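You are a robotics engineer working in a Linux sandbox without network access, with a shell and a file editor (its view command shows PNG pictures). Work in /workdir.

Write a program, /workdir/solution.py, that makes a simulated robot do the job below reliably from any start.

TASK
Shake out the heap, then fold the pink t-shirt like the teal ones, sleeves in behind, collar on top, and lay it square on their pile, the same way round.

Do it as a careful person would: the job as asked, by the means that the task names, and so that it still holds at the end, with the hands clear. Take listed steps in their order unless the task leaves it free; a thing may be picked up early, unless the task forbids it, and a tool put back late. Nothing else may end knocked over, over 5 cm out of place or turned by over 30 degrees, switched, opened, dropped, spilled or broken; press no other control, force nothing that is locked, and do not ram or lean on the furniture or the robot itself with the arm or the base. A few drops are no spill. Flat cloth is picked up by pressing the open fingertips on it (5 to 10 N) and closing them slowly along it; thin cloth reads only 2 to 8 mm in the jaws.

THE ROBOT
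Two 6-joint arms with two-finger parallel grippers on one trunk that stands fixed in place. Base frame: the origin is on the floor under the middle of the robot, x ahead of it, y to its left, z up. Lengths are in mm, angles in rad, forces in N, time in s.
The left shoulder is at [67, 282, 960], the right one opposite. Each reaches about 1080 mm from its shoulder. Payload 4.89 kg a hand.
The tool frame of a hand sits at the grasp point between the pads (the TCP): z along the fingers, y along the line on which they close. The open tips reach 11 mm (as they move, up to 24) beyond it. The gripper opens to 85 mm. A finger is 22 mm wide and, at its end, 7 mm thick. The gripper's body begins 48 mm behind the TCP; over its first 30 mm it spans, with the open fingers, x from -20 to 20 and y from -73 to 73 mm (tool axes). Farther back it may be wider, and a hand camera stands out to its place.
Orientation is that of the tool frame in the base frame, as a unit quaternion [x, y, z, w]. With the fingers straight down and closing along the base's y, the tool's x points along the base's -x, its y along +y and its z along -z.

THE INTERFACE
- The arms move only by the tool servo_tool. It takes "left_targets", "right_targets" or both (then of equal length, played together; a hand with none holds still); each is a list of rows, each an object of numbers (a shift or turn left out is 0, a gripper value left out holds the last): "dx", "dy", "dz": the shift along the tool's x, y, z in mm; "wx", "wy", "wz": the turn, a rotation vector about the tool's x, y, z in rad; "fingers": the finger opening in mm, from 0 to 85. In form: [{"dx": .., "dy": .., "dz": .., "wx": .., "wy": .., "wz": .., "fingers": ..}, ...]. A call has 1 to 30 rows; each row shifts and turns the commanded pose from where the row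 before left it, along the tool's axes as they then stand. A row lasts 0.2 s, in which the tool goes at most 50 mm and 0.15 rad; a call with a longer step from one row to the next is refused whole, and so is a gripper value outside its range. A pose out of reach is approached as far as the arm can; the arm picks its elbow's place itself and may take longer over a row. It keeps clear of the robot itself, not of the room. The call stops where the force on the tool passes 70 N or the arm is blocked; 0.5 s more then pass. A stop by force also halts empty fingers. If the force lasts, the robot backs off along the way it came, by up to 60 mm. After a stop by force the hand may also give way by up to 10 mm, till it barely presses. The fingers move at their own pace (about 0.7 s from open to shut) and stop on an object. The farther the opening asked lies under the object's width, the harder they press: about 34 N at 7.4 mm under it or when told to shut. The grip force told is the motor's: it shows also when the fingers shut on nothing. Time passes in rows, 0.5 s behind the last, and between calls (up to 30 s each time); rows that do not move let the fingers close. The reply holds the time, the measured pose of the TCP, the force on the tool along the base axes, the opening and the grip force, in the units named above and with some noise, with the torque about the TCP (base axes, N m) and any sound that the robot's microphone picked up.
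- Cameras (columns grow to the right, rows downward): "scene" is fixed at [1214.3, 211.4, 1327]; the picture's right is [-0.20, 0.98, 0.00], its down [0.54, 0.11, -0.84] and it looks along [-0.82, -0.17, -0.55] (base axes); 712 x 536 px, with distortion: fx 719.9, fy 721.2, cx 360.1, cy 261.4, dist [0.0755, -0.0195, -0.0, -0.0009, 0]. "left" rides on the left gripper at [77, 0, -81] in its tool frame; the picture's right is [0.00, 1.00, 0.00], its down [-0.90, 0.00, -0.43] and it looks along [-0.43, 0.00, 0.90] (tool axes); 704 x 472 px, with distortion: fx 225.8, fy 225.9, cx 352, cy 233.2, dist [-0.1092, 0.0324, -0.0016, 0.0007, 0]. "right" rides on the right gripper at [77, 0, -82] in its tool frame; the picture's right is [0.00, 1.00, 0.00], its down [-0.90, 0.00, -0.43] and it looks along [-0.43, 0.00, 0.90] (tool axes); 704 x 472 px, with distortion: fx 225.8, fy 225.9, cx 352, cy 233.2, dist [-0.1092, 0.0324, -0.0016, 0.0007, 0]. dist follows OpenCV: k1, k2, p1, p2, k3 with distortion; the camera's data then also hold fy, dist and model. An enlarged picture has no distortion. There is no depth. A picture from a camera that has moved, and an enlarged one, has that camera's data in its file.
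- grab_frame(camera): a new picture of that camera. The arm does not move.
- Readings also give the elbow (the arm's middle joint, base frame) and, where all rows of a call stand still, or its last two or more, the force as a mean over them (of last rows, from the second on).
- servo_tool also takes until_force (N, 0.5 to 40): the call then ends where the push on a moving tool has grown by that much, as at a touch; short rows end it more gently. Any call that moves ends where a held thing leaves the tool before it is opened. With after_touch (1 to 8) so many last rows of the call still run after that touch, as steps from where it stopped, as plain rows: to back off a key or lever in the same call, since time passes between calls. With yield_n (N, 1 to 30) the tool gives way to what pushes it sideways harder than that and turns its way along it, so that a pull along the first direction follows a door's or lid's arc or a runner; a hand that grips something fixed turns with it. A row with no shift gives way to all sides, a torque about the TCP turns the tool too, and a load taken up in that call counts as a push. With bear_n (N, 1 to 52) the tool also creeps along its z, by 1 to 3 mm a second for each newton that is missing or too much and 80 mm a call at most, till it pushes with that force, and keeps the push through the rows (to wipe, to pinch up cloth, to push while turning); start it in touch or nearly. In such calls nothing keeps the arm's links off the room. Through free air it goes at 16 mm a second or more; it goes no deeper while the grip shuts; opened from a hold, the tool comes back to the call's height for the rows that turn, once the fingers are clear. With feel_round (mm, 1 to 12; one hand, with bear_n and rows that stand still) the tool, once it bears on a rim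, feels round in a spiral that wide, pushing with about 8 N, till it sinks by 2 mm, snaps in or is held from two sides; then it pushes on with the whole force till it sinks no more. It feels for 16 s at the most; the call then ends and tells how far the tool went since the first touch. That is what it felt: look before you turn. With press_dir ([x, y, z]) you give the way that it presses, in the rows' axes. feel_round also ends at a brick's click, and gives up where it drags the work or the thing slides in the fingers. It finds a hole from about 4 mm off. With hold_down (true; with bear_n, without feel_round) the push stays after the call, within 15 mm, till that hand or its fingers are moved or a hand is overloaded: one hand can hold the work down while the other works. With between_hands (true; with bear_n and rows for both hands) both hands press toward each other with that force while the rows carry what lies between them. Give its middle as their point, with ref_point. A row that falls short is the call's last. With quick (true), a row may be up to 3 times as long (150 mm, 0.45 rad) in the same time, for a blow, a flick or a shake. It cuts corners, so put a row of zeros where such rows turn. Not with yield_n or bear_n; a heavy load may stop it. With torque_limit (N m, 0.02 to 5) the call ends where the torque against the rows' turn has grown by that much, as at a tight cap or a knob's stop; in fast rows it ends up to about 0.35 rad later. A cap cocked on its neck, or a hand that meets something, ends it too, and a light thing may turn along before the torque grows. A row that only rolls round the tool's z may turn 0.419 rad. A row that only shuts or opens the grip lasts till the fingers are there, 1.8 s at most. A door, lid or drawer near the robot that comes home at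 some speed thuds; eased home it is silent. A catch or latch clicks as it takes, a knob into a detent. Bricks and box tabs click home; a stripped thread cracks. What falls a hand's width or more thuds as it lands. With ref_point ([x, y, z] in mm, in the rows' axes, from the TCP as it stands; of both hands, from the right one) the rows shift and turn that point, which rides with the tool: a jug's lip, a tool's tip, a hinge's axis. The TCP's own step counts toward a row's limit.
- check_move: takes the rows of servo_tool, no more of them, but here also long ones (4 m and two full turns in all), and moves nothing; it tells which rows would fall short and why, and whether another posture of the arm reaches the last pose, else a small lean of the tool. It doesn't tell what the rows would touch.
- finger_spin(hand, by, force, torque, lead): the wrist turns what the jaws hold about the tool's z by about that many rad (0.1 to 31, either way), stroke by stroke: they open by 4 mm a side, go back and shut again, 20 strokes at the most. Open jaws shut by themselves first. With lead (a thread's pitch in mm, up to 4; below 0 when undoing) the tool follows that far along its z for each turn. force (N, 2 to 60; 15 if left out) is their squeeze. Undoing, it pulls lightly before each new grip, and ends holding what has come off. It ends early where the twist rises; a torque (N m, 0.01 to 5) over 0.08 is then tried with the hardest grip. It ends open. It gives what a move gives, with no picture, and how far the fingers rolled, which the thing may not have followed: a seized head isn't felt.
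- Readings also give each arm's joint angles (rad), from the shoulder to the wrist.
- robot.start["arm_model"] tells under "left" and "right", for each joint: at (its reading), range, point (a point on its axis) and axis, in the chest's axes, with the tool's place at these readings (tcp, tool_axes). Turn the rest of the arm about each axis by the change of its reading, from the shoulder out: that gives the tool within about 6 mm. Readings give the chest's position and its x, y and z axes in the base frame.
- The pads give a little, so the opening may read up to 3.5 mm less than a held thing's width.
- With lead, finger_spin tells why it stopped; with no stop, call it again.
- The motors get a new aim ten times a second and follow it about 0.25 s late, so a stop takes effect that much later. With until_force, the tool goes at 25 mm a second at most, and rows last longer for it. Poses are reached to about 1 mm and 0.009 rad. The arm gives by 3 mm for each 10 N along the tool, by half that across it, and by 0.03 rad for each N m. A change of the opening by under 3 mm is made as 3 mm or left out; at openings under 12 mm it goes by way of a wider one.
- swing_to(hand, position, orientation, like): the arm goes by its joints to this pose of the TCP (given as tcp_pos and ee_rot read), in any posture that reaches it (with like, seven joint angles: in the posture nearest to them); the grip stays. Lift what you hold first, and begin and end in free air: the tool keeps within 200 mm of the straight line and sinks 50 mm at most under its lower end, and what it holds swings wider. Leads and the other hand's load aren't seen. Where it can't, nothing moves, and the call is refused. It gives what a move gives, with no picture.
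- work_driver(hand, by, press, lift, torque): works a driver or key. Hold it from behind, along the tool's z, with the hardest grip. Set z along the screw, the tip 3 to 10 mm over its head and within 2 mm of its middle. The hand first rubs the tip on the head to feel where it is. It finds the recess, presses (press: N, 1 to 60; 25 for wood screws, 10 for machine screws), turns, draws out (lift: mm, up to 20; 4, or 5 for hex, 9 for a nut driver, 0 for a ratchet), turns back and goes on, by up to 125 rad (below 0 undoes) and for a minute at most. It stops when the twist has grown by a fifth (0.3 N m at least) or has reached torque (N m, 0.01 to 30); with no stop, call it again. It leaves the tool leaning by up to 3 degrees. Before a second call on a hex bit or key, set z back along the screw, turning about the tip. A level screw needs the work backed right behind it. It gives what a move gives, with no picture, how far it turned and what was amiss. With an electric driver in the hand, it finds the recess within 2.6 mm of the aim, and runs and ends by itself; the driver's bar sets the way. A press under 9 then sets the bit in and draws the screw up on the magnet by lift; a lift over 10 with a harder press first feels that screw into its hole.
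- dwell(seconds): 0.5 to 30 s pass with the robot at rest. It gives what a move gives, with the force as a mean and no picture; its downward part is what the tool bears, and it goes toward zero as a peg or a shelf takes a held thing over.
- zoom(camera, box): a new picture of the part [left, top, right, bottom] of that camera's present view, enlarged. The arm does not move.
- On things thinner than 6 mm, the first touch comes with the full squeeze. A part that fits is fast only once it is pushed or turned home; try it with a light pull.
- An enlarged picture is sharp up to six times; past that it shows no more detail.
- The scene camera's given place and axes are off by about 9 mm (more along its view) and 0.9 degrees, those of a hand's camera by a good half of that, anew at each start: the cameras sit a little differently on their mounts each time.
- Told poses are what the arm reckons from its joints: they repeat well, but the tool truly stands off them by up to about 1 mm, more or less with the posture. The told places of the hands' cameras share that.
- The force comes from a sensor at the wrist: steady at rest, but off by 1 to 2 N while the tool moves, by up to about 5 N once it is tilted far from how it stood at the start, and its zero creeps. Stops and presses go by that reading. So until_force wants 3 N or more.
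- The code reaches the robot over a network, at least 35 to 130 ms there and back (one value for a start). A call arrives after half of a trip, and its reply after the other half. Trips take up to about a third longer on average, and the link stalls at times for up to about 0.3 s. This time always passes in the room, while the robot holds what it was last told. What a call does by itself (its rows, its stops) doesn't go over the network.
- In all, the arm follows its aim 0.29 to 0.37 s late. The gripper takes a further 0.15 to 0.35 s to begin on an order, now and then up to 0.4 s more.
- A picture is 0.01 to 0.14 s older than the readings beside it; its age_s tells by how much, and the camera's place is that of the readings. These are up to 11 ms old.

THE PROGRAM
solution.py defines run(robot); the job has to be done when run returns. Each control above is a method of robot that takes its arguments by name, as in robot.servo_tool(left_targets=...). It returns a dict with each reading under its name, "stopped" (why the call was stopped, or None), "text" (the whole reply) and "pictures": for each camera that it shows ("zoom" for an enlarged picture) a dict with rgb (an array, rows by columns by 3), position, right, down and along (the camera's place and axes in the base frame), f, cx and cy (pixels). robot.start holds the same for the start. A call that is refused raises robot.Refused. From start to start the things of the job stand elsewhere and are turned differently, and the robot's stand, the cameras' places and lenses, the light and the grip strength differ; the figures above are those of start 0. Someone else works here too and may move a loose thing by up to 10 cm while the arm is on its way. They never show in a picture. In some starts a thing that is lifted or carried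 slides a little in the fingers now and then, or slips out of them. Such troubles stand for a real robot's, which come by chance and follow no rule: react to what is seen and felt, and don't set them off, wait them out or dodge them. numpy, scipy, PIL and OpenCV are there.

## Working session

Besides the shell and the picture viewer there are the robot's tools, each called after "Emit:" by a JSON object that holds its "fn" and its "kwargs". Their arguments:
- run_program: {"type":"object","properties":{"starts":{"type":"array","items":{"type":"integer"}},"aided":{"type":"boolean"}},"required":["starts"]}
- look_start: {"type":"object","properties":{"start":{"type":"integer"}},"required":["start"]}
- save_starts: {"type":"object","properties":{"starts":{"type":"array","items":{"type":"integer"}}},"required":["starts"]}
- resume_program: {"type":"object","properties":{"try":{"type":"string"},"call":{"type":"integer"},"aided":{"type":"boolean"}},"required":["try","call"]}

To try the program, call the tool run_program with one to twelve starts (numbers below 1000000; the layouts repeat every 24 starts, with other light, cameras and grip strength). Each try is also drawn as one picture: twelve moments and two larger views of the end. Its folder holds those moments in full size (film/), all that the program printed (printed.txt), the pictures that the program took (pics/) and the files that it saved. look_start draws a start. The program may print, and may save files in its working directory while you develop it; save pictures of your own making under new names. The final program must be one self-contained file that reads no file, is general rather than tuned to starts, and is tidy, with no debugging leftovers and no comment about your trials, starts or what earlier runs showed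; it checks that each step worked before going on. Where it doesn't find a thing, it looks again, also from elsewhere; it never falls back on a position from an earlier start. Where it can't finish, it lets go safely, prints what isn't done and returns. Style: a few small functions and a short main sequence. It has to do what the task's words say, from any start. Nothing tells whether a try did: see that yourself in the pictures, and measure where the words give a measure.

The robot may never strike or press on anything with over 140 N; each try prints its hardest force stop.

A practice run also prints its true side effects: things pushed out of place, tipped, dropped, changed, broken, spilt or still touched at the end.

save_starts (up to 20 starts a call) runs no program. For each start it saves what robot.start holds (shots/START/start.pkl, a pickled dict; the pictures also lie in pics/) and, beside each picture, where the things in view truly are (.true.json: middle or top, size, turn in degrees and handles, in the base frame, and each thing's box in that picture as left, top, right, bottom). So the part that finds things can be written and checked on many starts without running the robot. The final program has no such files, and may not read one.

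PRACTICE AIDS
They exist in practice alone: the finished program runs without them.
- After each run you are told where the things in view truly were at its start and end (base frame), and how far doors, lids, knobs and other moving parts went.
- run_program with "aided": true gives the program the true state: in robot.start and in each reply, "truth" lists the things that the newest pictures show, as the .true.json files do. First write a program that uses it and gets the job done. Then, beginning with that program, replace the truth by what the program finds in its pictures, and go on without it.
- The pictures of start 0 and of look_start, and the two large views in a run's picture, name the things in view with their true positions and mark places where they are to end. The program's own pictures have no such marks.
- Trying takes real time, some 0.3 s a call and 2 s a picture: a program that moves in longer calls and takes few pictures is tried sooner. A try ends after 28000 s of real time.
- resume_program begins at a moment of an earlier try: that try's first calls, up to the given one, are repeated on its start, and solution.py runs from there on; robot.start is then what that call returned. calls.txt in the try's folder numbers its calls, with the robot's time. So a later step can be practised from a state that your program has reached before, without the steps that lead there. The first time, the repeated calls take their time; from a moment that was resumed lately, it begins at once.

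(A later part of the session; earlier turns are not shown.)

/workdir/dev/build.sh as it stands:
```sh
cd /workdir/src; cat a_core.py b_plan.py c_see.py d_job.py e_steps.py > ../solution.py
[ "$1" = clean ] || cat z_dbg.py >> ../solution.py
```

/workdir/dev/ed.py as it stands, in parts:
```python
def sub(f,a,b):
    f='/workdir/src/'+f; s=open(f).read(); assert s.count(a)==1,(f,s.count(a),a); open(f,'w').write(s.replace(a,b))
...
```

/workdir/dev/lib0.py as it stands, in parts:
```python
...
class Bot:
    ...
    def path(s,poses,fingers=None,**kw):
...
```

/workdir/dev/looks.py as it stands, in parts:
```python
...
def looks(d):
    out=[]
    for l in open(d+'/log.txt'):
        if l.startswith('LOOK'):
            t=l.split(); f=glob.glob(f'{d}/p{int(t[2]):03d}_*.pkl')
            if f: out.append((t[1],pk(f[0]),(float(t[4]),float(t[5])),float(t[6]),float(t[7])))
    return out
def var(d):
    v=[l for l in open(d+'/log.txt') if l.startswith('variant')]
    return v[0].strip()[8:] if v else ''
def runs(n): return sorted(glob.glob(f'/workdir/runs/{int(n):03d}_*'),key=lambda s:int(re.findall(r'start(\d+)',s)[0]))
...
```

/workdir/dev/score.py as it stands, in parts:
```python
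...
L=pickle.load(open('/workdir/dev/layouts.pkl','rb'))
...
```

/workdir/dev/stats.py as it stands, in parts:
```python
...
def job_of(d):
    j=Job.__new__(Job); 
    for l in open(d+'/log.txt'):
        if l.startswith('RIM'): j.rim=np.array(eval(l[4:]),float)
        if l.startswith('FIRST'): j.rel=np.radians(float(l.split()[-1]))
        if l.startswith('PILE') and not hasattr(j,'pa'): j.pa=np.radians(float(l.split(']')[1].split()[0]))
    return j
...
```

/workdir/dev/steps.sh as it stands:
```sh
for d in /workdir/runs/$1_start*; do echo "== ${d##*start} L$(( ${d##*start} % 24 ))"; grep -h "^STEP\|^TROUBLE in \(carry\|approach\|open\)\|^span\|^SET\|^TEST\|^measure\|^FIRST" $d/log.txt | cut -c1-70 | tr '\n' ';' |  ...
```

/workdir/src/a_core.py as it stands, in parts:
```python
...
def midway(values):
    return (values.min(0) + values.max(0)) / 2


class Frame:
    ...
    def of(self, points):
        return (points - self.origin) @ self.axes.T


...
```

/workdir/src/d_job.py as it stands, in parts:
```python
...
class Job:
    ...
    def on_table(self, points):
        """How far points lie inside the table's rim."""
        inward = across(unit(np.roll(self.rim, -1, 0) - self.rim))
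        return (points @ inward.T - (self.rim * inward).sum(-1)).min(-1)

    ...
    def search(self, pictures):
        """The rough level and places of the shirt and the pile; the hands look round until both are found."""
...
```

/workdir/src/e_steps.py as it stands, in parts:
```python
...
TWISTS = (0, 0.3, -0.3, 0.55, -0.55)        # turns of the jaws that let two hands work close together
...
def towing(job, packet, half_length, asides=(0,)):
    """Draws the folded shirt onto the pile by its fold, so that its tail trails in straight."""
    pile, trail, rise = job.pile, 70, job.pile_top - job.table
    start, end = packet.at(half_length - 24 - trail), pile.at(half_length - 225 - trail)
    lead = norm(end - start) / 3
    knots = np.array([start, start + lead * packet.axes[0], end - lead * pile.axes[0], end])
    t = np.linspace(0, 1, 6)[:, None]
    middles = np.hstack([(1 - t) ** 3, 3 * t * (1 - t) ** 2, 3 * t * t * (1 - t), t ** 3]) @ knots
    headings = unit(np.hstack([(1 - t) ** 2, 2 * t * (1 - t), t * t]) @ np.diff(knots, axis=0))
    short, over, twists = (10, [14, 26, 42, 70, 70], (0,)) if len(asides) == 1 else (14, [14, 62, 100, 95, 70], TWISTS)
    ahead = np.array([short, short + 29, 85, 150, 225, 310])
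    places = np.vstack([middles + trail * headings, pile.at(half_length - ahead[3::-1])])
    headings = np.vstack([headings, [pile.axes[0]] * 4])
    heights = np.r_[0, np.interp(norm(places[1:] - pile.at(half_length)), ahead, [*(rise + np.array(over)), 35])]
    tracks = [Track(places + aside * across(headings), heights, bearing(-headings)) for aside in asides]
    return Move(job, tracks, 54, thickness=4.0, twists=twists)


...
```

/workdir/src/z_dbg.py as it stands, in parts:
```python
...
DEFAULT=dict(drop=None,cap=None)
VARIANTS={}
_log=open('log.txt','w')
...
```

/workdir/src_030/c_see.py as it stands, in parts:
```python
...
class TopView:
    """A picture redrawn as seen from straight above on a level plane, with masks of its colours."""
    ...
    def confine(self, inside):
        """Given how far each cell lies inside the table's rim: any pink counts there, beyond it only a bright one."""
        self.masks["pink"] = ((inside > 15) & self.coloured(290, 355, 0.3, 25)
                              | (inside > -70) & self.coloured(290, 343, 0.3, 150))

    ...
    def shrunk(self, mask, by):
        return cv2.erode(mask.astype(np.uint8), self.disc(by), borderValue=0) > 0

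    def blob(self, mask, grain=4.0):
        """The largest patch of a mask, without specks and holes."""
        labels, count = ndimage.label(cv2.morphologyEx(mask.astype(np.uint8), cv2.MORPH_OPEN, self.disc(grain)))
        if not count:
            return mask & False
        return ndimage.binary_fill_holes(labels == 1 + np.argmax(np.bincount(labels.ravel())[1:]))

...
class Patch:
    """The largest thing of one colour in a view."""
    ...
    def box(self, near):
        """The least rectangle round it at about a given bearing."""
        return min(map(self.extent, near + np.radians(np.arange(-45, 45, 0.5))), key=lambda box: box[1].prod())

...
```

Emit:
{"fn": "run_program", "kwargs": {"starts": [1224,1225,1227,1231,1232,1233,1235,1239,1242,1245,1246,1247]}}

```text
start 1224: the program ran to its end; ended at 204 s after 121 calls; force stops 0; side effects: none; picture: runs/031_start1224/film.png
truly, at the start (base frame, mm): pink t-shirt middle [718.0, 7.0, 773.0], its own corners (two of the hem, then the upper outer ends) [[632.0, 49.0, 746.0], [686.0, -21.0, 742.0], [733.0, -98.0, 742.0], [748.0, 104.0, 741.0]], the middle of its top edge [809.0, -23.0, 755.0], 23% lying open; folded teal t-shirt middle [474.0, 314.0, 779.0], turned -138.0 degrees; folded teal t-shirt middle [474.0, 306.0, 759.0], turned -140.0 degrees; laundry board middle [475.0, 306.0, 744.0], turned -139.0 degrees
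truly, at the end (base frame, mm): pink t-shirt middle [455.0, 329.0, 803.0], its own corners (two of the hem, then the upper outer ends) [[511.0, 275.0, 799.0], [498.0, 247.0, 799.0], [488.0, 338.0, 802.0], [446.0, 358.0, 797.0]], the middle of its top edge [508.0, 253.0, 801.0], 27% lying open; folded teal t-shirt middle [474.0, 314.0, 779.0], turned -138.0 degrees; folded teal t-shirt middle [474.0, 306.0, 759.0], turned -140.0 degrees; laundry board middle [475.0, 306.0, 744.0], turned -139.0 degrees

start 1225: the program ran to its end; ended at 215 s after 118 calls; force stops 0; side effects: none; picture: runs/031_start1225/film.png
truly, at the start (base frame, mm): pink t-shirt middle [800.0, 71.0, 773.0], its own corners (two of the hem, then the upper outer ends) [[765.0, 161.0, 746.0], [758.0, 72.0, 742.0], [739.0, -16.0, 742.0], [888.0, 122.0, 741.0]], the middle of its top edge [846.0, -13.0, 755.0], 23% lying open; folded teal t-shirt middle [803.0, 461.0, 779.0], turned 178.0 degrees; folded teal t-shirt middle [797.0, 455.0, 759.0], turned 176.0 degrees; laundry board middle [799.0, 455.0, 744.0], turned 177.0 degrees
truly, at the end (base frame, mm): pink t-shirt middle [807.0, 473.0, 803.0], its own corners (two of the hem, then the upper outer ends) [[838.0, 373.0, 800.0], [792.0, 365.0, 800.0], [762.0, 473.0, 799.0], [877.0, 534.0, 803.0]], the middle of its top edge [810.0, 387.0, 795.0], 27% lying open; folded teal t-shirt middle [803.0, 461.0, 779.0], turned 178.0 degrees; folded teal t-shirt middle [797.0, 455.0, 759.0], turned 176.0 degrees; laundry board middle [799.0, 455.0, 744.0], turned 177.0 degrees

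start 1227: the program ran to its end; ended at 252 s after 142 calls; force stops 0; side effects: none; picture: runs/031_start1227/film.png
truly, at the start (base frame, mm): pink t-shirt middle [614.0, 495.0, 773.0], its own corners (two of the hem, then the upper outer ends) [[522.0, 520.0, 746.0], [588.0, 461.0, 742.0], [648.0, 394.0, 742.0], [626.0, 595.0, 741.0]], the middle of its top edge [709.0, 482.0, 755.0], 23% lying open; folded teal t-shirt middle [300.0, 770.0, 779.0], turned -132.0 degrees; folded teal t-shirt middle [301.0, 762.0, 759.0], turned -135.0 degrees; laundry board middle [302.0, 763.0, 744.0], turned -133.0 degrees
truly, at the end (base frame, mm): pink t-shirt middle [280.0, 771.0, 802.0], its own corners (two of the hem, then the upper outer ends) [[362.0, 717.0, 801.0], [327.0, 681.0, 800.0], [255.0, 710.0, 798.0], [247.0, 814.0, 795.0]], the middle of its top edge [358.0, 729.0, 803.0], 28% lying open; folded teal t-shirt middle [300.0, 770.0, 779.0], turned -132.0 degrees; folded teal t-shirt middle [301.0, 762.0, 759.0], turned -135.0 degrees; laundry board middle [302.0, 763.0, 744.0], turned -133.0 degrees

start 1231: the program ran to its end; ended at 221 s after 123 calls; force stops 0; side effects: none; picture: runs/031_start1231/film.png
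truly, at the start (base frame, mm): pink t-shirt middle [410.0, 272.0, 773.0], its own corners (two of the hem, then the upper outer ends) [[400.0, 367.0, 746.0], [369.0, 284.0, 742.0], [328.0, 203.0, 742.0], [508.0, 297.0, 741.0]], the middle of its top edge [432.0, 178.0, 755.0], 23% lying open; folded teal t-shirt middle [388.0, 658.0, 779.0], turned 176.0 degrees; folded teal t-shirt middle [382.0, 653.0, 759.0], turned 173.0 degrees; laundry board middle [383.0, 652.0, 744.0], turned 175.0 degrees
truly, at the end (base frame, mm): pink t-shirt middle [385.0, 670.0, 802.0], its own corners (two of the hem, then the upper outer ends) [[406.0, 569.0, 800.0], [341.0, 574.0, 802.0], [385.0, 700.0, 797.0], [436.0, 687.0, 799.0]], the middle of its top edge [367.0, 586.0, 795.0], 27% lying open; folded teal t-shirt middle [388.0, 658.0, 779.0], turned 176.0 degrees; folded teal t-shirt middle [382.0, 653.0, 759.0], turned 173.0 degrees; laundry board middle [383.0, 652.0, 744.0], turned 175.0 degrees

start 1232: the program ran to its end; ended at 225 s after 129 calls; force stops 0; side effects: none; picture: runs/031_start1232/film.png
truly, at the start (base frame, mm): pink t-shirt middle [669.0, 421.0, 773.0], its own corners (two of the hem, then the upper outer ends) [[604.0, 491.0, 746.0], [629.0, 406.0, 742.0], [645.0, 317.0, 742.0], [732.0, 500.0, 741.0]], the middle of its top edge [743.0, 360.0, 755.0], 23% lying open; folded teal t-shirt middle [328.0, 661.0, 779.0], turned -123.0 degrees; folded teal t-shirt middle [330.0, 653.0, 759.0], turned -126.0 degrees; laundry board middle [331.0, 654.0, 744.0], turned -124.0 degrees
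truly, at the end (base frame, mm): pink t-shirt middle [307.0, 665.0, 802.0], its own corners (two of the hem, then the upper outer ends) [[389.0, 622.0, 798.0], [369.0, 572.0, 809.0], [243.0, 617.0, 807.0], [278.0, 698.0, 799.0]], the middle of its top edge [368.0, 606.0, 800.0], 28% lying open; folded teal t-shirt middle [328.0, 662.0, 779.0], turned -123.0 degrees; folded teal t-shirt middle [330.0, 654.0, 759.0], turned -126.0 degrees; laundry board middle [331.0, 654.0, 744.0], turned -124.0 degrees

start 1233: the program ran to its end; ended at 188 s after 110 calls; force stops 0; side effects: none; picture: runs/031_start1233/film.png
truly, at the start (base frame, mm): pink t-shirt middle [632.0, -315.0, 773.0], its own corners (two of the hem, then the upper outer ends) [[608.0, -223.0, 746.0], [591.0, -310.0, 742.0], [563.0, -396.0, 742.0], [725.0, -274.0, 741.0]], the middle of its top edge [669.0, -404.0, 755.0], 22% lying open; folded teal t-shirt middle [542.0, 117.0, 779.0], turned -176.0 degrees; folded teal t-shirt middle [537.0, 111.0, 759.0], turned -178.0 degrees; laundry board middle [538.0, 111.0, 744.0], turned -177.0 degrees
truly, at the end (base frame, mm): pink t-shirt middle [535.0, 134.0, 802.0], its own corners (two of the hem, then the upper outer ends) [[574.0, 30.0, 806.0], [502.0, 25.0, 800.0], [537.0, 144.0, 795.0], [599.0, 183.0, 798.0]], the middle of its top edge [534.0, 46.0, 795.0], 29% lying open; folded teal t-shirt middle [542.0, 117.0, 779.0], turned -176.0 degrees; folded teal t-shirt middle [537.0, 111.0, 759.0], turned -178.0 degrees; laundry board middle [538.0, 111.0, 744.0], turned -177.0 degrees

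start 1235: the program ran to its end; ended at 235 s after 139 calls; force stops 0; side effects: none; picture: runs/031_start1235/film.png
truly, at the start (base frame, mm): pink t-shirt middle [454.0, 320.0, 773.0], its own corners (two of the hem, then the upper outer ends) [[426.0, 411.0, 746.0], [412.0, 324.0, 742.0], [387.0, 237.0, 742.0], [545.0, 364.0, 741.0]], the middle of its top edge [494.0, 232.0, 755.0], 23% lying open; folded teal t-shirt middle [450.0, 705.0, 779.0], turned -177.0 degrees; folded teal t-shirt middle [445.0, 698.0, 759.0], turned 180.0 degrees; laundry board middle [446.0, 698.0, 744.0], turned -179.0 degrees
truly, at the end (base frame, mm): pink t-shirt middle [444.0, 726.0, 802.0], its own corners (two of the hem, then the upper outer ends) [[461.0, 646.0, 799.0], [406.0, 633.0, 798.0], [393.0, 732.0, 801.0], [446.0, 748.0, 794.0]], the middle of its top edge [445.0, 632.0, 797.0], 28% lying open; folded teal t-shirt middle [450.0, 709.0, 779.0], turned -178.0 degrees; folded teal t-shirt middle [445.0, 699.0, 759.0], turned 180.0 degrees; laundry board middle [446.0, 698.0, 744.0], turned -179.0 degrees

start 1239: the program ran to its end; ended at 222 s after 119 calls; force stops 0; side effects: none; picture: runs/031_start1239/film.png
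truly, at the start (base frame, mm): pink t-shirt middle [741.0, -308.0, 773.0], its own corners (two of the hem, then the upper outer ends) [[689.0, -227.0, 746.0], [700.0, -316.0, 742.0], [700.0, -406.0, 742.0], [817.0, -240.0, 741.0]], the middle of its top edge [804.0, -381.0, 755.0], 23% lying open; folded teal t-shirt middle [649.0, 105.0, 779.0], turned 172.0 degrees; folded teal t-shirt middle [643.0, 100.0, 759.0], turned 169.0 degrees; laundry board middle [644.0, 99.0, 744.0], turned 170.0 degrees
truly, at the end (base frame, mm): pink t-shirt middle [652.0, 114.0, 803.0], its own corners (two of the hem, then the upper outer ends) [[658.0, 24.0, 799.0], [611.0, 27.0, 799.0], [602.0, 123.0, 798.0], [696.0, 117.0, 803.0]], the middle of its top edge [653.0, 23.0, 802.0], 26% lying open; folded teal t-shirt middle [649.0, 105.0, 779.0], turned 171.0 degrees; folded teal t-shirt middle [643.0, 100.0, 759.0], turned 169.0 degrees; laundry board middle [644.0, 99.0, 744.0], turned 170.0 degrees

start 1242: the program ran to its end; ended at 222 s after 130 calls; force stops 0; side effects: none; picture: runs/031_start1242/film.png
truly, at the start (base frame, mm): pink t-shirt middle [843.0, 124.0, 773.0], its own corners (two of the hem, then the upper outer ends) [[809.0, 214.0, 746.0], [801.0, 125.0, 742.0], [782.0, 37.0, 742.0], [931.0, 174.0, 741.0]], the middle of its top edge [888.0, 40.0, 755.0], 22% lying open
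truly, at the end (base frame, mm): pink t-shirt middle [792.0, 595.0, 803.0], its own corners (two of the hem, then the upper outer ends) [[780.0, 506.0, 798.0], [716.0, 524.0, 805.0], [763.0, 602.0, 799.0], [789.0, 649.0, 796.0]], the middle of its top edge [793.0, 509.0, 800.0], 26% lying open; folded teal t-shirt middle [809.0, 571.0, 779.0], turned 177.0 degrees; folded teal t-shirt middle [803.0, 565.0, 759.0], turned 174.0 degrees; laundry board middle [804.0, 565.0, 744.0], turned 176.0 degrees

start 1245: the program ran to its end; ended at 195 s after 109 calls; force stops 0; side effects: none; picture: runs/031_start1245/film.png
truly, at the start (base frame, mm): pink t-shirt middle [736.0, -321.0, 773.0], its own corners (two of the hem, then the upper outer ends) [[741.0, -226.0, 746.0], [698.0, -304.0, 742.0], [646.0, -378.0, 742.0], [837.0, -310.0, 741.0]], the middle of its top edge [745.0, -417.0, 755.0], 22% lying open; folded teal t-shirt middle [641.0, 128.0, 779.0], turned -174.0 degrees; folded teal t-shirt middle [636.0, 121.0, 759.0], turned -177.0 degrees; laundry board middle [638.0, 121.0, 744.0], turned -176.0 degrees
truly, at the end (base frame, mm): pink t-shirt middle [643.0, 142.0, 803.0], its own corners (two of the hem, then the upper outer ends) [[670.0, 50.0, 799.0], [629.0, 42.0, 805.0], [651.0, 138.0, 805.0], [663.0, 199.0, 798.0]], the middle of its top edge [653.0, 49.0, 802.0], 25% lying open; folded teal t-shirt middle [641.0, 128.0, 779.0], turned -174.0 degrees; folded teal t-shirt middle [636.0, 121.0, 759.0], turned -177.0 degrees; laundry board middle [638.0, 121.0, 744.0], turned -176.0 degrees

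start 1246: the program ran to its end; ended at 245 s after 143 calls; force stops 0; side effects: none; picture: runs/031_start1246/film.png
truly, at the start (base frame, mm): pink t-shirt middle [607.0, 192.0, 773.0], its own corners (two of the hem, then the upper outer ends) [[600.0, 287.0, 746.0], [567.0, 204.0, 742.0], [525.0, 125.0, 742.0], [706.0, 216.0, 741.0]], the middle of its top edge [628.0, 98.0, 755.0], 23% lying open; folded teal t-shirt middle [658.0, 634.0, 779.0], turned 171.0 degrees; folded teal t-shirt middle [651.0, 629.0, 759.0], turned 169.0 degrees; laundry board middle [653.0, 628.0, 744.0], turned 170.0 degrees
truly, at the end (base frame, mm): pink t-shirt middle [660.0, 657.0, 802.0], its own corners (two of the hem, then the upper outer ends) [[655.0, 578.0, 798.0], [625.0, 571.0, 806.0], [650.0, 656.0, 800.0], [653.0, 717.0, 794.0]], the middle of its top edge [649.0, 566.0, 800.0], 26% lying open; folded teal t-shirt middle [658.0, 634.0, 779.0], turned 171.0 degrees; folded teal t-shirt middle [651.0, 629.0, 759.0], turned 169.0 degrees; laundry board middle [653.0, 628.0, 744.0], turned 170.0 degrees

start 1247: the program ran to its end; ended at 181 s after 109 calls; force stops 0; side effects: none; picture: runs/031_start1247/film.png
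truly, at the start (base frame, mm): pink t-shirt middle [684.0, -248.0, 773.0], its own corners (two of the hem, then the upper outer ends) [[673.0, -153.0, 746.0], [644.0, -238.0, 742.0], [605.0, -319.0, 742.0], [782.0, -221.0, 741.0]], the middle of its top edge [709.0, -341.0, 755.0], 23% lying open; folded teal t-shirt middle [608.0, 151.0, 779.0], turned -169.0 degrees; folded teal t-shirt middle [604.0, 144.0, 759.0], turned -171.0 degrees; laundry board middle [605.0, 144.0, 744.0], turned -170.0 degrees
truly, at the end (base frame, mm): pink t-shirt middle [603.0, 162.0, 802.0], its own corners (two of the hem, then the upper outer ends) [[647.0, 72.0, 800.0], [593.0, 57.0, 802.0], [574.0, 165.0, 803.0], [665.0, 192.0, 799.0]], the middle of its top edge [611.0, 70.0, 798.0], 26% lying open; folded teal t-shirt middle [608.0, 151.0, 779.0], turned -169.0 degrees; folded teal t-shirt middle [604.0, 144.0, 759.0], turned -171.0 degrees; laundry board middle [605.0, 144.0, 744.0], turned -170.0 degrees
```

```bash
cd /workdir; cp -r src src_031; python dev/score.py 031; sh dev/steps.sh 031; cat runs/031_*/printed.txt; python dev/looks.py 31 -t smooth,placed -c 6 -H 150 -r 1.0
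```

```text
1224 L0  | again 195x182 fill 0.86 out 11 print 123 | placed 187x178 fill 0.93 out  7 print 128 turn -1.7 edges collar -19 fold   8 far  -6 near   5 
1225 L1  | again 185x170 fill 0.95 out  2 print 128 | placed 192x170 fill 0.94 out  4 print 125 turn  7.3 edges collar   4 fold   4 far   5 near  -7 
1227 L3  | again 197x181 fill 0.87 out  5 print  65 | placed 202x184 fill 0.91 out  2 print  64 turn -6.7 edges collar   1 fold   6 far  -6 near  13 
1231 L7  | again 187x173 fill 0.95 out  3 print 123 | placed 191x180 fill 0.93 out  3 print 124 turn -0.0 edges collar  -7 fold  -0 far  -8 near   8 
1232 L8  | again 194x180 fill 0.89 out  6 print 126 | placed 199x176 fill 0.93 out  4 print 120 turn -5.0 edges collar  -3 fold   8 far  -2 near  10 
1233 L9  | again 194x180 fill 0.94 out  4 print 126 | placed 199x177 fill 0.97 out  2 print 126 turn -3.9 edges collar  -2 fold   5 far  -7 near  12 
1235 L11 | again 198x193 fill 0.87 out 12 print 122 | placed 195x189 fill 0.93 out  4 print 120 turn -0.8 edges collar -14 fold  10 far   3 near   6 
1239 L15 | again 195x171 fill 0.90 out 10 print 122 | placed 199x173 fill 0.91 out 12 print 126 turn  2.1 edges collar   3 fold  -1 far  -1 near  -4 
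1242 L18 | again 190x174 fill 0.87 out 11 print 120 | placed 193x174 fill 0.92 out  3 print 118 turn -0.7 edges collar -12 fold   6 far -16 near  10 
1245 L21 | again 185x161 fill 0.95 out  2 print 116 | placed 189x166 fill 0.93 out  7 print 127 turn  0.3 edges collar  -6 fold  -4 far  -3 near -11 
1246 L22 | again 202x181 fill 0.87 out 11 print 120 | placed 195x187 fill 0.87 out  7 print 125 turn  6.1 edges collar  -9 fold  12 far   2 near   2 
1247 L23 | again 188x169 fill 0.94 out  4 print 122 | placed 192x173 fill 0.93 out  3 print 124 turn -1.0 edges collar  -6 fold  -1 far  -5 near  -1 
== 1224 L0
SH;span 419;[785 122] 149.0 L 282 W 293 all 432 ;spread;span 291;[927  22] 140.5 L 392 W 294 all 414 flat;fold_sides;[948  46] 139.0 L 391 W 227 all 277 ;[926  21] 138.5 L 388 W 162 all 263 ;[928  22] 138.0 L 391 W 164 all 174 ;fold_in_half;tuck_in;lay_on_pile;
== 1225 L1
SH;span 412;[911  45] 170.5 L 291 W 296 all 444 ;spread;span 278;[819 -94] 87.0 L 390 W 296 all 377 flat;fold_sides;[851 -97] 86.5 L 391 W 228 all 273 ;[820 -97] 88.0 L 395 W 161 all 163 ;fold_in_half;tuck_in;lay_on_pile;
== 1227 L3
SH;span 432;[675 371] 124.0 L 274 W 298 all 466 ;spread;span 282;[761 463] 158.0 L 397 W 286 all 439 flat;fold_sides;[772 491] 157.5 L 397 W 224 all 320 ;[760 464] 157.5 L 396 W 168 all 308 ;[760 465] 159.0 L 396 W 167 all 171 ;fold_in_half;tuck_in;lay_on_pile;
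== 1231 L7
SH;span 423;[472 138] 90.0 L 274 W 294 all 459 ;spread;span 282;[486 107] 95.0 L 391 W 288 all 390 flat;fold_sides;[513 110] 92.0 L 389 W 225 all 263 ;[482 105] 92.0 L 389 W 164 all 170 ;fold_in_half;tuck_in;lay_on_pile;
== 1232 L8
SH;span 423;[709 334] 131.0 L 271 W 293 all 444 ;spread;span 277;[742 307] 136.5 L 384 W 289 all 379 flat;fold_sides;[760 324] 133.5 L 387 W 229 all 265 ;[735 301] 132.5 L 384 W 163 all 254 ;[739 302] 134.0 L 386 W 165 all 173 ;fold_in_half;tuck_in;lay_on_pile;
== 1233 L9
SH;span 415;[ 587 -343] 57.5 L 269 W 293 all 452 ;spread;span 267;[ 619 -435] 94.0 L 389 W 286 all 404 flat;fold_sides;[ 649 -435] 94.0 L 392 W 226 all 274 ;[ 619 -437] 92.5 L 392 W 169 all 175 ;fold_in_half;tuck_in;lay_on_pile;
== 1235 L11
SH;span 416;[754 265] 154.5 L 285 W 298 all 457 ;spread;span 296;[801 304] 161.0 L 397 W 290 all 402 flat;fold_sides;[810 331] 160.5 L 393 W 230 all 304 ;[800 300] 160.0 L 395 W 169 all 292 ;[801 301] 160.5 L 396 W 169 all 185 ;fold_in_half;tuck_in;lay_on_pile;
== 1239 L15
SH;TROUBLE in approach : the shirt was moved;SH;span 422;[ 612 -336] 56.5 L 264 W 290 all 435 ;spread;span 282;[ 707 -444] 90.5 L 388 W 290 all 415 flat;fold_sides;[ 736 -444] 89.5 L 387 W 227 all 272 ;[ 706 -443] 92.5 L 386 W 161 all 166 ;fold_in_half;TROUBLE in approach : the shirt was moved;[ 706 -442] 92.5 L 382 W 160 all 164 ;tuck_in;lay_on_pile;
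== 1242 L18
SH;span 420;[910 182] 176.0 L 280 W 294 all 451 ;spread;span 280;[995  96] 136.0 L 388 W 291 all 457 flat;fold_sides;[1022  122] 137.0 L 391 W 217 all 304 ;[1000   98] 137.0 L 390 W 150 all 290 ;[998  97] 137.0 L 389 W 150 all 162 ;fold_in_half;tuck_in;lay_on_pile;
== 1245 L21
SH;span 430;[ 671 -353] 83.0 L 273 W 291 all 453 ;spread;span 274;[ 684 -434] 85.0 L 385 W 282 all 415 flat;fold_sides;[ 714 -439] 84.0 L 386 W 219 all 268 ;[ 686 -434] 84.5 L 382 W 158 all 160 ;fold_in_half;tuck_in;lay_on_pile;
== 1246 L22
SH;span 423;[791 192] 165.5 L 279 W 296 all 454 ;spread;span 291;[864 158] 142.0 L 396 W 292 all 437 flat;fold_sides;[887 185] 143.5 L 396 W 226 all 314 ;[866 159] 143.0 L 394 W 162 all 290 ;[867 159] 143.5 L 395 W 162 all 181 ;fold_in_half;tuck_in;lay_on_pile;
== 1247 L23
SH;span 430;[ 602 -348] 72.0 L 279 W 295 all 463 ;spread;span 280;[ 682 -404] 90.5 L 391 W 292 all 394 flat;fold_sides;[ 713 -404] 89.5 L 392 W 224 all 262 ;[ 681 -406] 89.5 L 392 W 159 all 164 ;fold_in_half;tuck_in;lay_on_pile;
```

View /tmp/m.png

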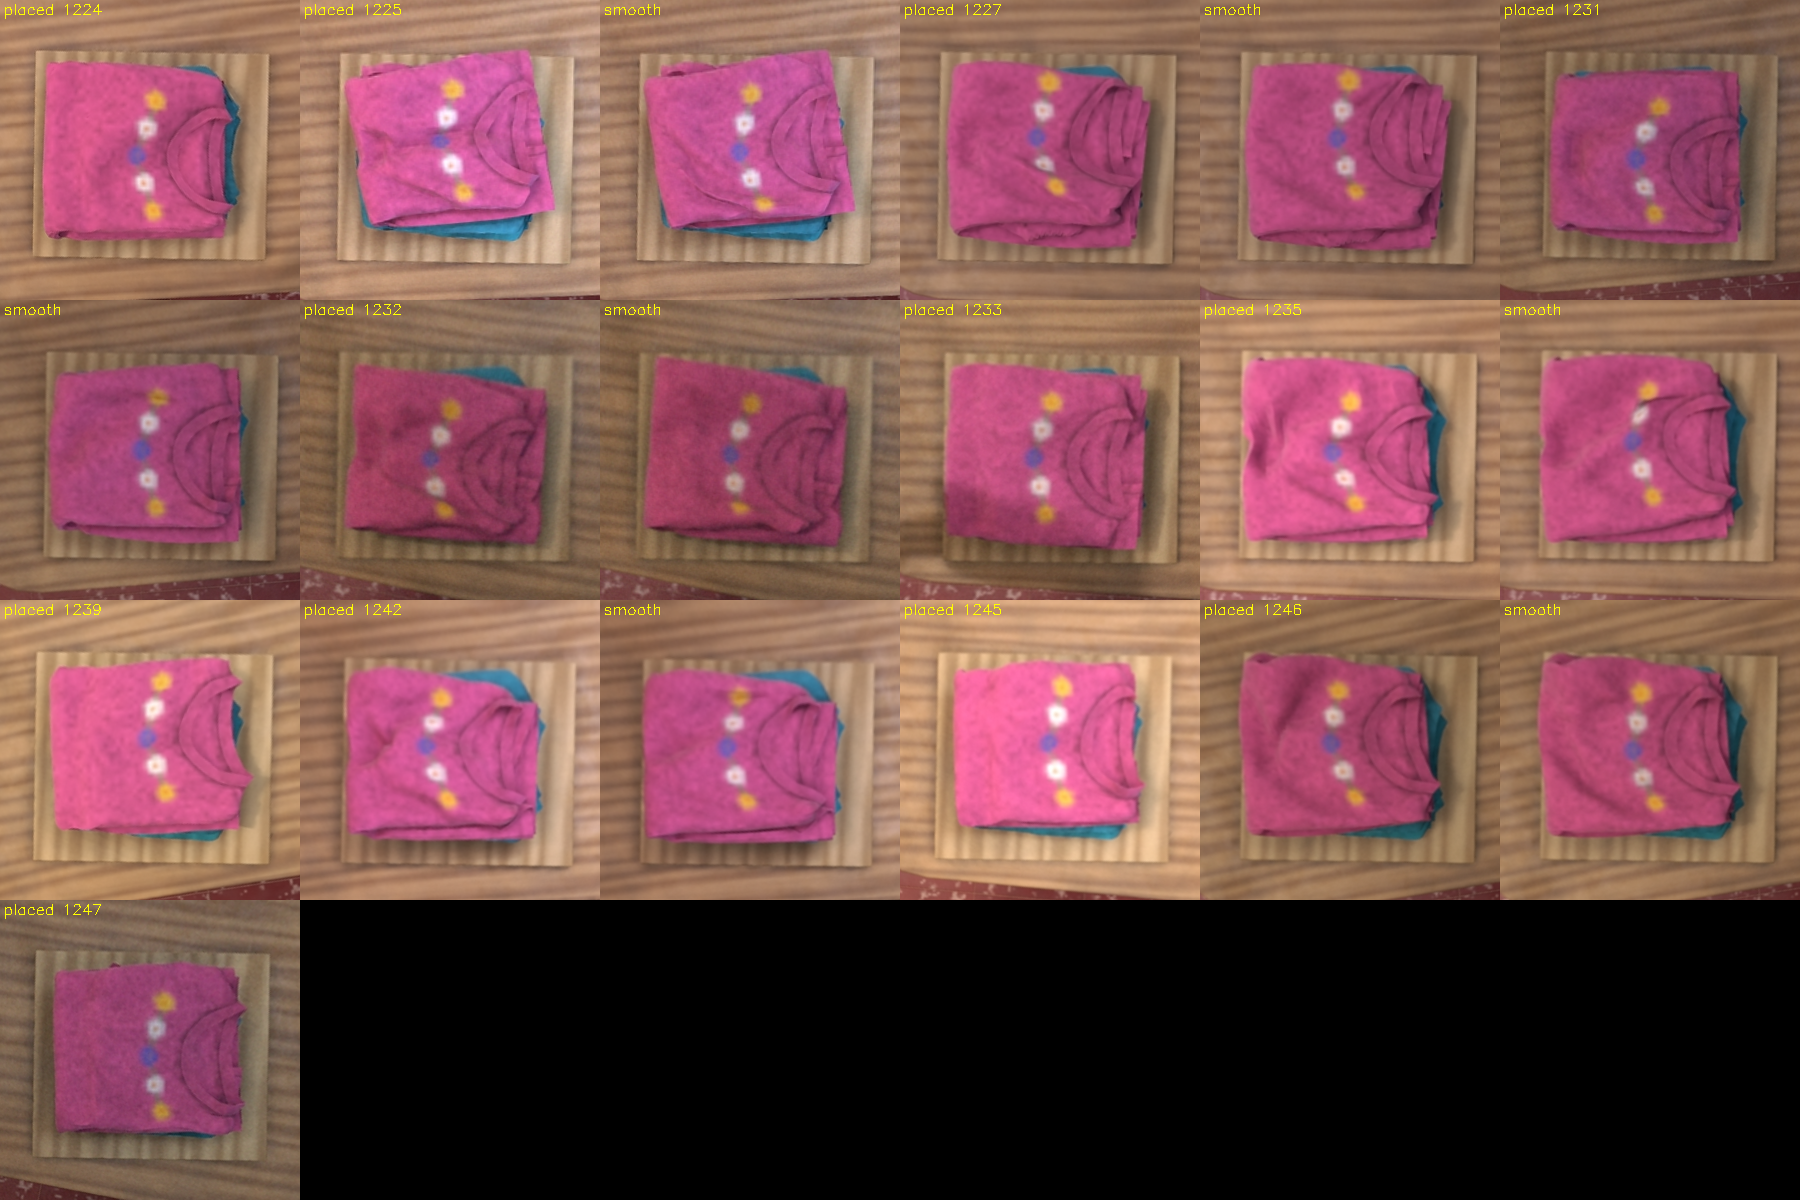

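```bash
cd /workdir; cat dev/score.py; python dev/score.py 025 026 029 031 > /tmp/sc.txt; python - <<'EOF'
import re,numpy as np
two={0,2,6,9,10,12,15,16,17,20,21,23}
R={1:[],2:[]}
for l in open('/tmp/sc.txt'):
    m=re.search(r'^(\d+) L(\d+).*placed (\d+)x(\d+).*turn\s+(\S+) edges collar\s+(\S+) fold\s+(\S+) far\s+(\S+) near\s+(\S+)',l)
    if m:
        v=[float(x) for x in m.groups()]; R[2 if v[1] in two else 1].append(v[2:])
for k,v in R.items():
    v=np.array(v); print(k,len(v)); print(' mean',np.round(v.mean(0),1)); print(' sd',np.round(v.std(0),1)); print(' min',v.min(0)); print(' max',v.max(0))
EOF
```

```text
"""final silhouette in the frame of the (start) top teal"""
import sys,re,pickle; sys.path.insert(0,'/workdir/dev')
from stats import *
G={}; exec(''.join(open('/workdir/src/'+f).read() for f in('a_core.py','b_plan.py','c_see.py')),G); globals().update({k:v for k,v in G.items() if k in('TopView','Patch','Frame','wrap','midway','bearing','norm')})
L=pickle.load(open('/workdir/dev/layouts.pkl','rb'))
def shape(P,ang):
    b,h=P.box(ang); q=b.of(P.points); 
    # protrusion: beyond the line where the width of the silhouette falls under 40 %
    pro=[]
    for ax in(0,1):
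        for s in(1,-1):
            x=s*q[:,ax]; hist,e=np.histogram(x,np.arange(-150,151,3)); pro.append(x.max()-e[1:][hist>0.35*hist.max()].max())
    return b,h,P.area/(4*h.prod()),pro
for n in sys.argv[1:]:
  for d in runs(n):
    s=int(d.split('start')[1].split('_')[0]); top=L[s%24]['things']['folded teal t-shirt']; T=Frame(top['centre'][:2],np.radians(top['yaw']-90)); out=f'{s} L{s%24:<2d}'
    LK=looks(d)
    for want,z in(('again',750),('placed',800)):
        c=[x for x in LK if x[0]==want or want=='placed' and x[0]=='smooth']
        if not c: continue
        tag,p,c,_,turn=c[-1]; v=TopView(p,c,z); v.confine(job_of(d).on_table(v.places)); P=Patch(v,'pink'); b,h,fill,pro=shape(P,turn+np.pi/2)
        out+=f' | {want} {2*h[0]:.0f}x{2*h[1]:.0f} fill {fill:.2f} out {max(pro):2.0f} print {np.ptp(b.of(P.print)[:,1]) if len(P.print) else 0:3.0f}'
        if want=='placed':
            q=T.of(P.outline); e=[-q[:,0].min()-99.5,q[:,0].max()-99.5,-q[:,1].min()-90,q[:,1].max()-90]
            out+=' turn %4.1f edges collar %3.0f fold %3.0f far %3.0f near %3.0f'%(np.degrees(wrap(b.angle-T.angle)),*e)
    print(out,var(d))
1 24
 mean [194.6 183.4   0.4  -4.5   4.3  -1.6   7.2]
 sd [ 4.2 10.   3.9  6.2  3.8  7.8  6.5]
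 min [186.  167.   -7.5 -15.   -2.  -18.   -7. ]
 max [202.  203.    8.4   9.   12.   13.   19. ]
2 22
 mean [193.6 182.2  -0.9  -3.7   0.4  -0.8   4.9]
 sd [ 4.4  8.5  2.4  6.9  5.7  5.8 10.2]
 min [187.  166.   -3.9 -19.  -16.   -8.  -18. ]
 max [202.  199.    4.7  12.   12.   14.   23. ]
```

```bash
cd /workdir; cat > /tmp/t17.py <<'EOF'
import sys,re,pickle; sys.path.insert(0,'/workdir/dev')
from stats import *
G={}; exec(''.join(open('/workdir/src/'+f).read() for f in('a_core.py','b_plan.py','c_see.py')),G); globals().update({k:v for k,v in G.items() if k in('TopView','Patch','Frame','wrap','midway','bearing','norm')})
rows=[]
for n in sys.argv[1:]:
  for d in runs(n):
    s=int(d.split('start')[1].split('_')[0]); out=f'L{s%24:<2d} {s}'
    if var(d): continue
    LK=looks(d)
    for want,z in(('again',755),('placed',810)):
        c=[x for x in LK if x[0]==want or want=='placed' and x[0]=='smooth']
        if not c: continue
        tag,p,c,_,turn=c[-1]; v=TopView(p,c,z); v.confine(job_of(d).on_table(v.places)); P=Patch(v,'pink'); b,h=P.box(turn+np.pi/2)
        inside=v.shrunk(v.blob(v.masks['pink']),10)
        white=v.places[inside&(v.hsv[...,1]<0.3)&(v.hsv[...,2]>120)]
        q=b.of(white)
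        out+=f' | {want} W {2*h[1]:.0f} white mid {midway(q)[1]:5.1f} span {np.ptp(q[:,1]):.0f}' if len(q) else ' | -'
    rows.append((s%24,out))
for r in sorted(rows): print(r[1])
EOF
python /tmp/t17.py 025 026 029 031; python dev/looks.py 31 2 4 8 -t flat,strip,half,again -r 1.6 -H 240
```

```text
L0  1152 | again W 191 white mid  10.7 span 73 | placed W 188 white mid  13.6 span 73
L0  1176 | again W 200 white mid  13.9 span 76 | placed W 195 white mid  14.0 span 76
L0  1224 | again W 180 white mid   6.6 span 76 | placed W 174 white mid   2.2 span 78
L1  1153 | again W 169 white mid  -5.8 span 78 | placed W 167 white mid  -9.0 span 75
L1  1177 | again W 173 white mid  -6.1 span 73 | placed W 182 white mid  -4.3 span 72
L1  1225 | again W 168 white mid  -2.7 span 84 | placed W 166 white mid   9.4 span 78
L2  1154 | again W 166 white mid   5.4 span 16 | placed W 174 white mid   5.1 span 19
L3  1155 | again W 184 white mid  -3.5 span 73 | placed W 186 white mid  -6.8 span 75
L3  1227 | again W 179 white mid  10.7 span 17 | placed W 180 white mid   9.0 span 21
L4  1156 | again W 171 white mid  -3.5 span 71 | placed W 164 white mid  -7.6 span 69
L4  1180 | again W 177 white mid  -2.2 span 73 | placed W 177 white mid   0.8 span 71
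L5  1157 | again W 196 white mid   6.0 span 70 | placed W 198 white mid   0.9 span 76
L5  1181 | again W 199 white mid   7.0 span 69 | placed W 198 white mid   6.6 span 69
L6  1158 | again W 170 white mid   7.3 span 78 | placed W 170 white mid   7.5 span 80
L6  1182 | again W 178 white mid   6.1 span 75 | placed W 174 white mid   7.5 span 76
L7  1159 | again W 169 white mid -13.3 span 68 | placed W 169 white mid -12.3 span 73
L7  1231 | again W 172 white mid   0.3 span 78 | placed W 176 white mid  -1.7 span 78
L8  1160 | again W 189 white mid  11.0 span 73 | placed W 186 white mid   3.4 span 74
L8  1232 | again W 177 white mid   7.9 span 74 | placed W 172 white mid   4.0 span 72
L9  1161 | again W 177 white mid  -6.0 span 65 | placed W 183 white mid  -6.1 span 69
L9  1185 | again W 182 white mid   3.4 span 77 | placed W 186 white mid   5.0 span 72
L9  1233 | again W 178 white mid   0.5 span 77 | placed W 174 white mid   1.0 span 80
L10 1162 | again W 183 white mid   3.1 span 75 | placed W 191 white mid  -3.0 span 80
L10 1186 | again W 185 white mid  11.0 span 75 | placed W 192 white mid  12.9 span 77
L11 1163 | again W 196 white mid   3.4 span 75 | placed W 197 white mid  -0.2 span 72
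L11 1187 | again W 182 white mid  12.5 span 75 | placed W 185 white mid   0.7 span 69
L11 1235 | again W 191 white mid  10.5 span 74 | placed W 185 white mid  -5.0 span 74
L12 1164 | again W 178 white mid   7.8 span 75 | placed W 184 white mid   9.1 span 78
L13 1165 | again W 169 white mid  -2.7 span 80 | placed W 170 white mid  -7.5 span 75
L14 1166 | again W 173 white mid  -3.7 span 69 | placed W 173 white mid  -7.5 span 80
L15 1167 | again W 173 white mid  -3.4 span 72 | placed W 179 white mid   0.2 span 74
L15 1239 | again W 169 white mid  -8.6 span 77 | placed W 169 white mid  -9.7 span 79
L16 1168 | again W 177 white mid  15.0 span 72 | placed W 181 white mid  14.7 span 77
L17 1169 | again W 181 white mid   7.6 span 79 | placed W 180 white mid   6.4 span 80
L18 1170 | again W 190 white mid  -5.2 span 69 | placed W 192 white mid  -6.7 span 80
L18 1242 | again W 173 white mid  -6.4 span 72 | placed W 170 white mid  -7.2 span 72
L19 1171 | again W 175 white mid   3.7 span 78 | placed W 178 white mid   3.5 span 76
L20 1172 | again W 179 white mid  -4.7 span 78 | placed W 177 white mid  -1.5 span 78
L21 1173 | again W 167 white mid  -3.0 span 78 | placed W 171 white mid  -0.7 span 81
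L21 1245 | again W 159 white mid  -2.7 span 71 | placed W 162 white mid  -1.7 span 79
L22 1174 | again W 179 white mid  -9.0 span 77 | placed W 175 white mid -11.3 span 74
L22 1246 | again W 179 white mid   0.5 span 75 | placed W 184 white mid   8.7 span 77
L23 1175 | again W 183 white mid  -7.5 span 69 | placed W 179 white mid  -1.8 span 76
L23 1247 | again W 167 white mid   6.7 span 77 | placed W 169 white mid   7.7 span 77
```

View /tmp/m.png

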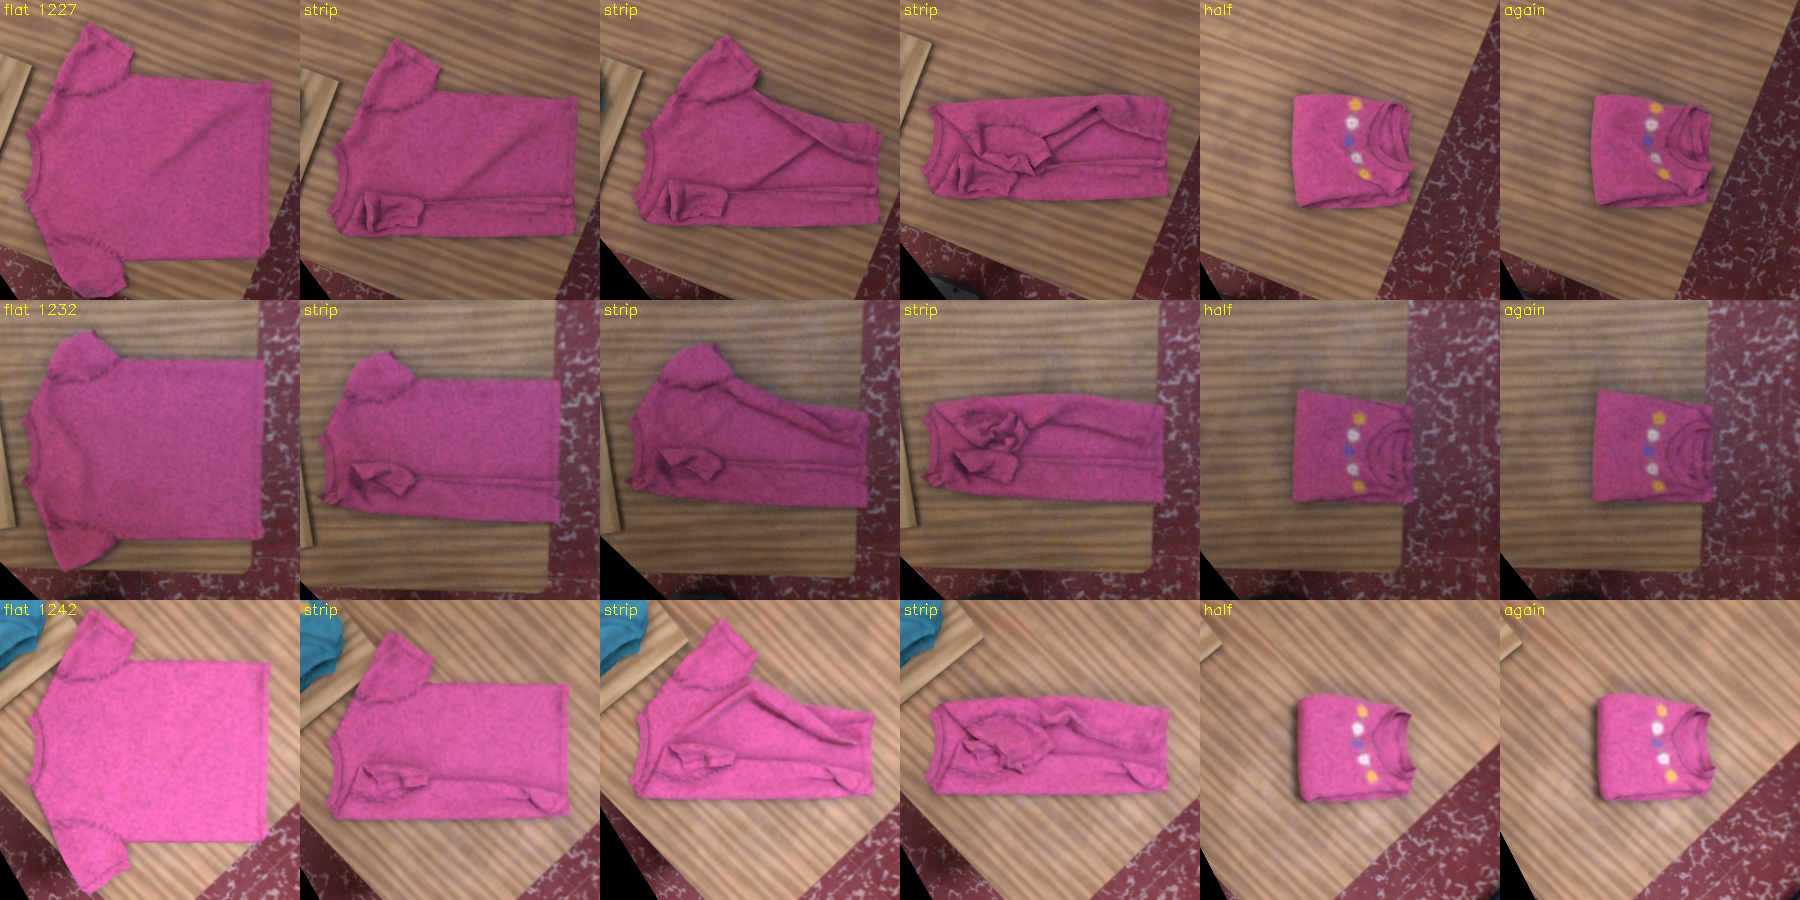

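```bash
cd /workdir; for r in 018 019 020 021 022 023 024 025 026 027 028 029 031; do for d in runs/${r}_start*; do [ -f $d/log.txt ] || continue; v=$(grep -h "^variant" $d/log.txt | cut -c9-); t=$(grep -h "^TROUBLE in \(carry\|pinch\|approach\|travel\)" $d/log.txt | cut -c12-50 | sort | uniq -c | tr '\n' ';' | tr -s ' '); s=$(grep -ho "left the [a-z]*\|slip[a-z]*\|thud[a-z]*" $d/log.txt | sort | uniq -c | tr '\n' ';' | tr -s ' '); [ -n "$t$s" ] && echo "${d#runs/} [$v] $t $s"; done; done | cut -c1-230; ls runs | cut -c1-3 | uniq -c | tail -16
```

```text
019_start1117 [at=(5,) op=(36, 85) down=4]  1 pinch : the shirt was moved; 
019_start1123 [at=(5,) op=(36, 85) down=4]  1 pinch : the shirt was moved;  1 left the tool;
022_start1123 []  1 approach : the shirt was moved; 1 pinch : the shirt was moved; 
024_start1130 []  1 carry : the cloth could not be carried ;  1 left the tool;
024_start1131 []  8 approach : the cloth cannot be taken wh; 8 pinch : the cloth cannot be taken where; 
024_start1139 []  1 carry : the cloth could not be carried ;  1 left the tool;
025_start1172 []  1 carry : the cloth could not be carried ;  1 left the tool;
026_start1152 []  1 approach : the shirt was moved; 1 pinch : the shirt was moved; 
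026_start1159 []  1 carry : the cloth could not be carried ;  1 left the tool;
026_start1166 []  1 carry : the cloth could not be carried ;  1 left the tool;
028_start1130 []  1 carry : the cloth could not be carried ;  1 left the tool;
029_start1178 [drop=('left', 6)]  1 approach : a hand did not get to its pl; 3 carry : a hand lost the cloth; 1 pinch : a hand did not get to its place; 1 travel : a hand did not get to its plac;  2 left the tool;
029_start1179 [drop=('right', 6)]  3 approach : the cloth cannot be taken wh; 1 carry : a hand lost the cloth; 3 pinch : the cloth cannot be taken where; 
029_start1182 []  1 approach : the shirt was moved; 1 pinch : the shirt was moved; 
029_start1183 [drop=('left', 4)]  1 carry : a hand lost the cloth; 2 pinch : a hand did not get down to the ; 
029_start1184 [drop=('right', 4)]  9 approach : the cloth cannot be taken wh; 2 carry : a hand lost the cloth; 9 pinch : the cloth cannot be taken where;  1 left the tool;
029_start1186 []  1 pinch : the fingers did not catch the c; 
031_start1239 []  2 approach : the shirt was moved; 2 pinch : the shirt was moved; 
     12 016
     12 017
      1 018
     12 019
      1 020
      1 021
      1 022
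      1 023
     12 024
     12 025
     12 026
      1 027
      1 028
     12 029
     12 030
     12 031
```

```bash
cd /workdir; for d in 024_start1130 024_start1139 025_start1172 026_start1159 026_start1166 019_start1123; do echo == $d; grep -h "^STEP\|left the tool" runs/$d/log.txt | grep -B1 "left the tool" | cut -c1-330; done
```

```text
== 024_start1130
STEP shake_out
103 t 165.5 dt41 rows 11 l:[607.4, -280.4, 1012.4] F[0.7, -0.2, -0.5] w7.2 g31.2 r:[872.5, -396.0, 1014.6] F[0.2, 0.5, 0.0] w0.0 g30.4 stopped in row 8 (right hand): the held thing left the tool; the commanded pose is now the measured one
== 024_start1139
STEP fold_in_half
108 t 164.4 dt14 rows 14 l:[549.0, 426.2, 840.2] F[0.2, -0.4, -0.7] w0.0 g30.7 r:[505.1, 295.3, 842.0] F[-0.6, 0.6, -0.3] w2.3 g37.9 stopped in row 4 (left hand): the held thing left the tool; the commanded pose is now the measured one
== 025_start1172
STEP fold_in_half
88 t 129.6 dt15 rows 14 l:[422.9, 159.7, 847.5] F[1.0, 1.7, -1.3] w2.3 g35.5 r:[556.4, 159.5, 846.7] F[0.2, 0.7, 0.0] w0.0 g28.6 stopped in row 4 (right hand): the held thing left the tool; the commanded pose is now the measured one
== 026_start1159
STEP fold_in_half
88 t 138.5 dt15 rows 14 l:[528.8, 417.6, 841.1] F[-0.1, 0.2, -0.9] w0.0 g22.1 r:[401.2, 406.9, 842.5] F[0.6, 0.3, -1.4] w1.6 g27.0 stopped in row 4 (left hand): the held thing left the tool; the commanded pose is now the measured one
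== 026_start1166
STEP fold_in_half
88 t 130.4 dt33 rows 13 l:[827.6, 188.5, 848.7] F[0.0, 0.9, -0.7] w3.2 g13.5 r:[695.0, 184.5, 850.4] F[0.0, -0.9, -1.1] w0.0 g27.5 stopped in row 4 (right hand): the held thing left the tool; the commanded pose is now the measured one
== 019_start1123
STEP spread
137 t 247.9 dt34 rows 19 l:[834.5, -64.7, 775.4] F[0.7, 1.2, -0.2] w2.4 g38.5 r:[531.0, -85.4, 776.9] F[-0.6, 0.4, 1.2] w0.0 g29.9 stopped in row 19 (right hand): the held thing left the tool; the commanded pose is now the measured one
```

```bash
cd /workdir; cat > /tmp/e3.py <<'EOF'
exec(open('dev/ed.py').read())
sub('e_steps.py','(10, [14, 26, 42, 70, 70], (0,)) if len(asides) == 1 else (14, [14, 62, 100, 95, 70], TWISTS)','(16, [14, 26, 42, 70, 70], (0,)) if len(asides) == 1 else (18, [14, 62, 100, 95, 70], TWISTS)')
sub('z_dbg.py',"VARIANTS={}","VARIANTS={k:dict(drop=(('left','right')[i%2],(4,4,6)[i%3]),cap=1) for i,k in enumerate([1250,1252,1253,1254,1255,1258,1260,1261,1262,1264,1266,1268])}")
EOF
python /tmp/e3.py; sh dev/build.sh; export OMP_NUM_THREADS=1; python dev/mock.py 0 3 | cut -c1-200
```

```text
0 0 sim 141 cpu 24 gap 27 room 21 lane vu[299   6] 7 first [299 148] 22 0.4rl 0.6rl 0.4rl 0.7l 0.5rl 0.7rl 
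3 3 sim 162 cpu 23 gap 22 room 12 lane vu[287  43] 23 first [165  13] -7 4.8rl 3.1rl 3.7lr 0.0l 4.2rl 0.0l 
```

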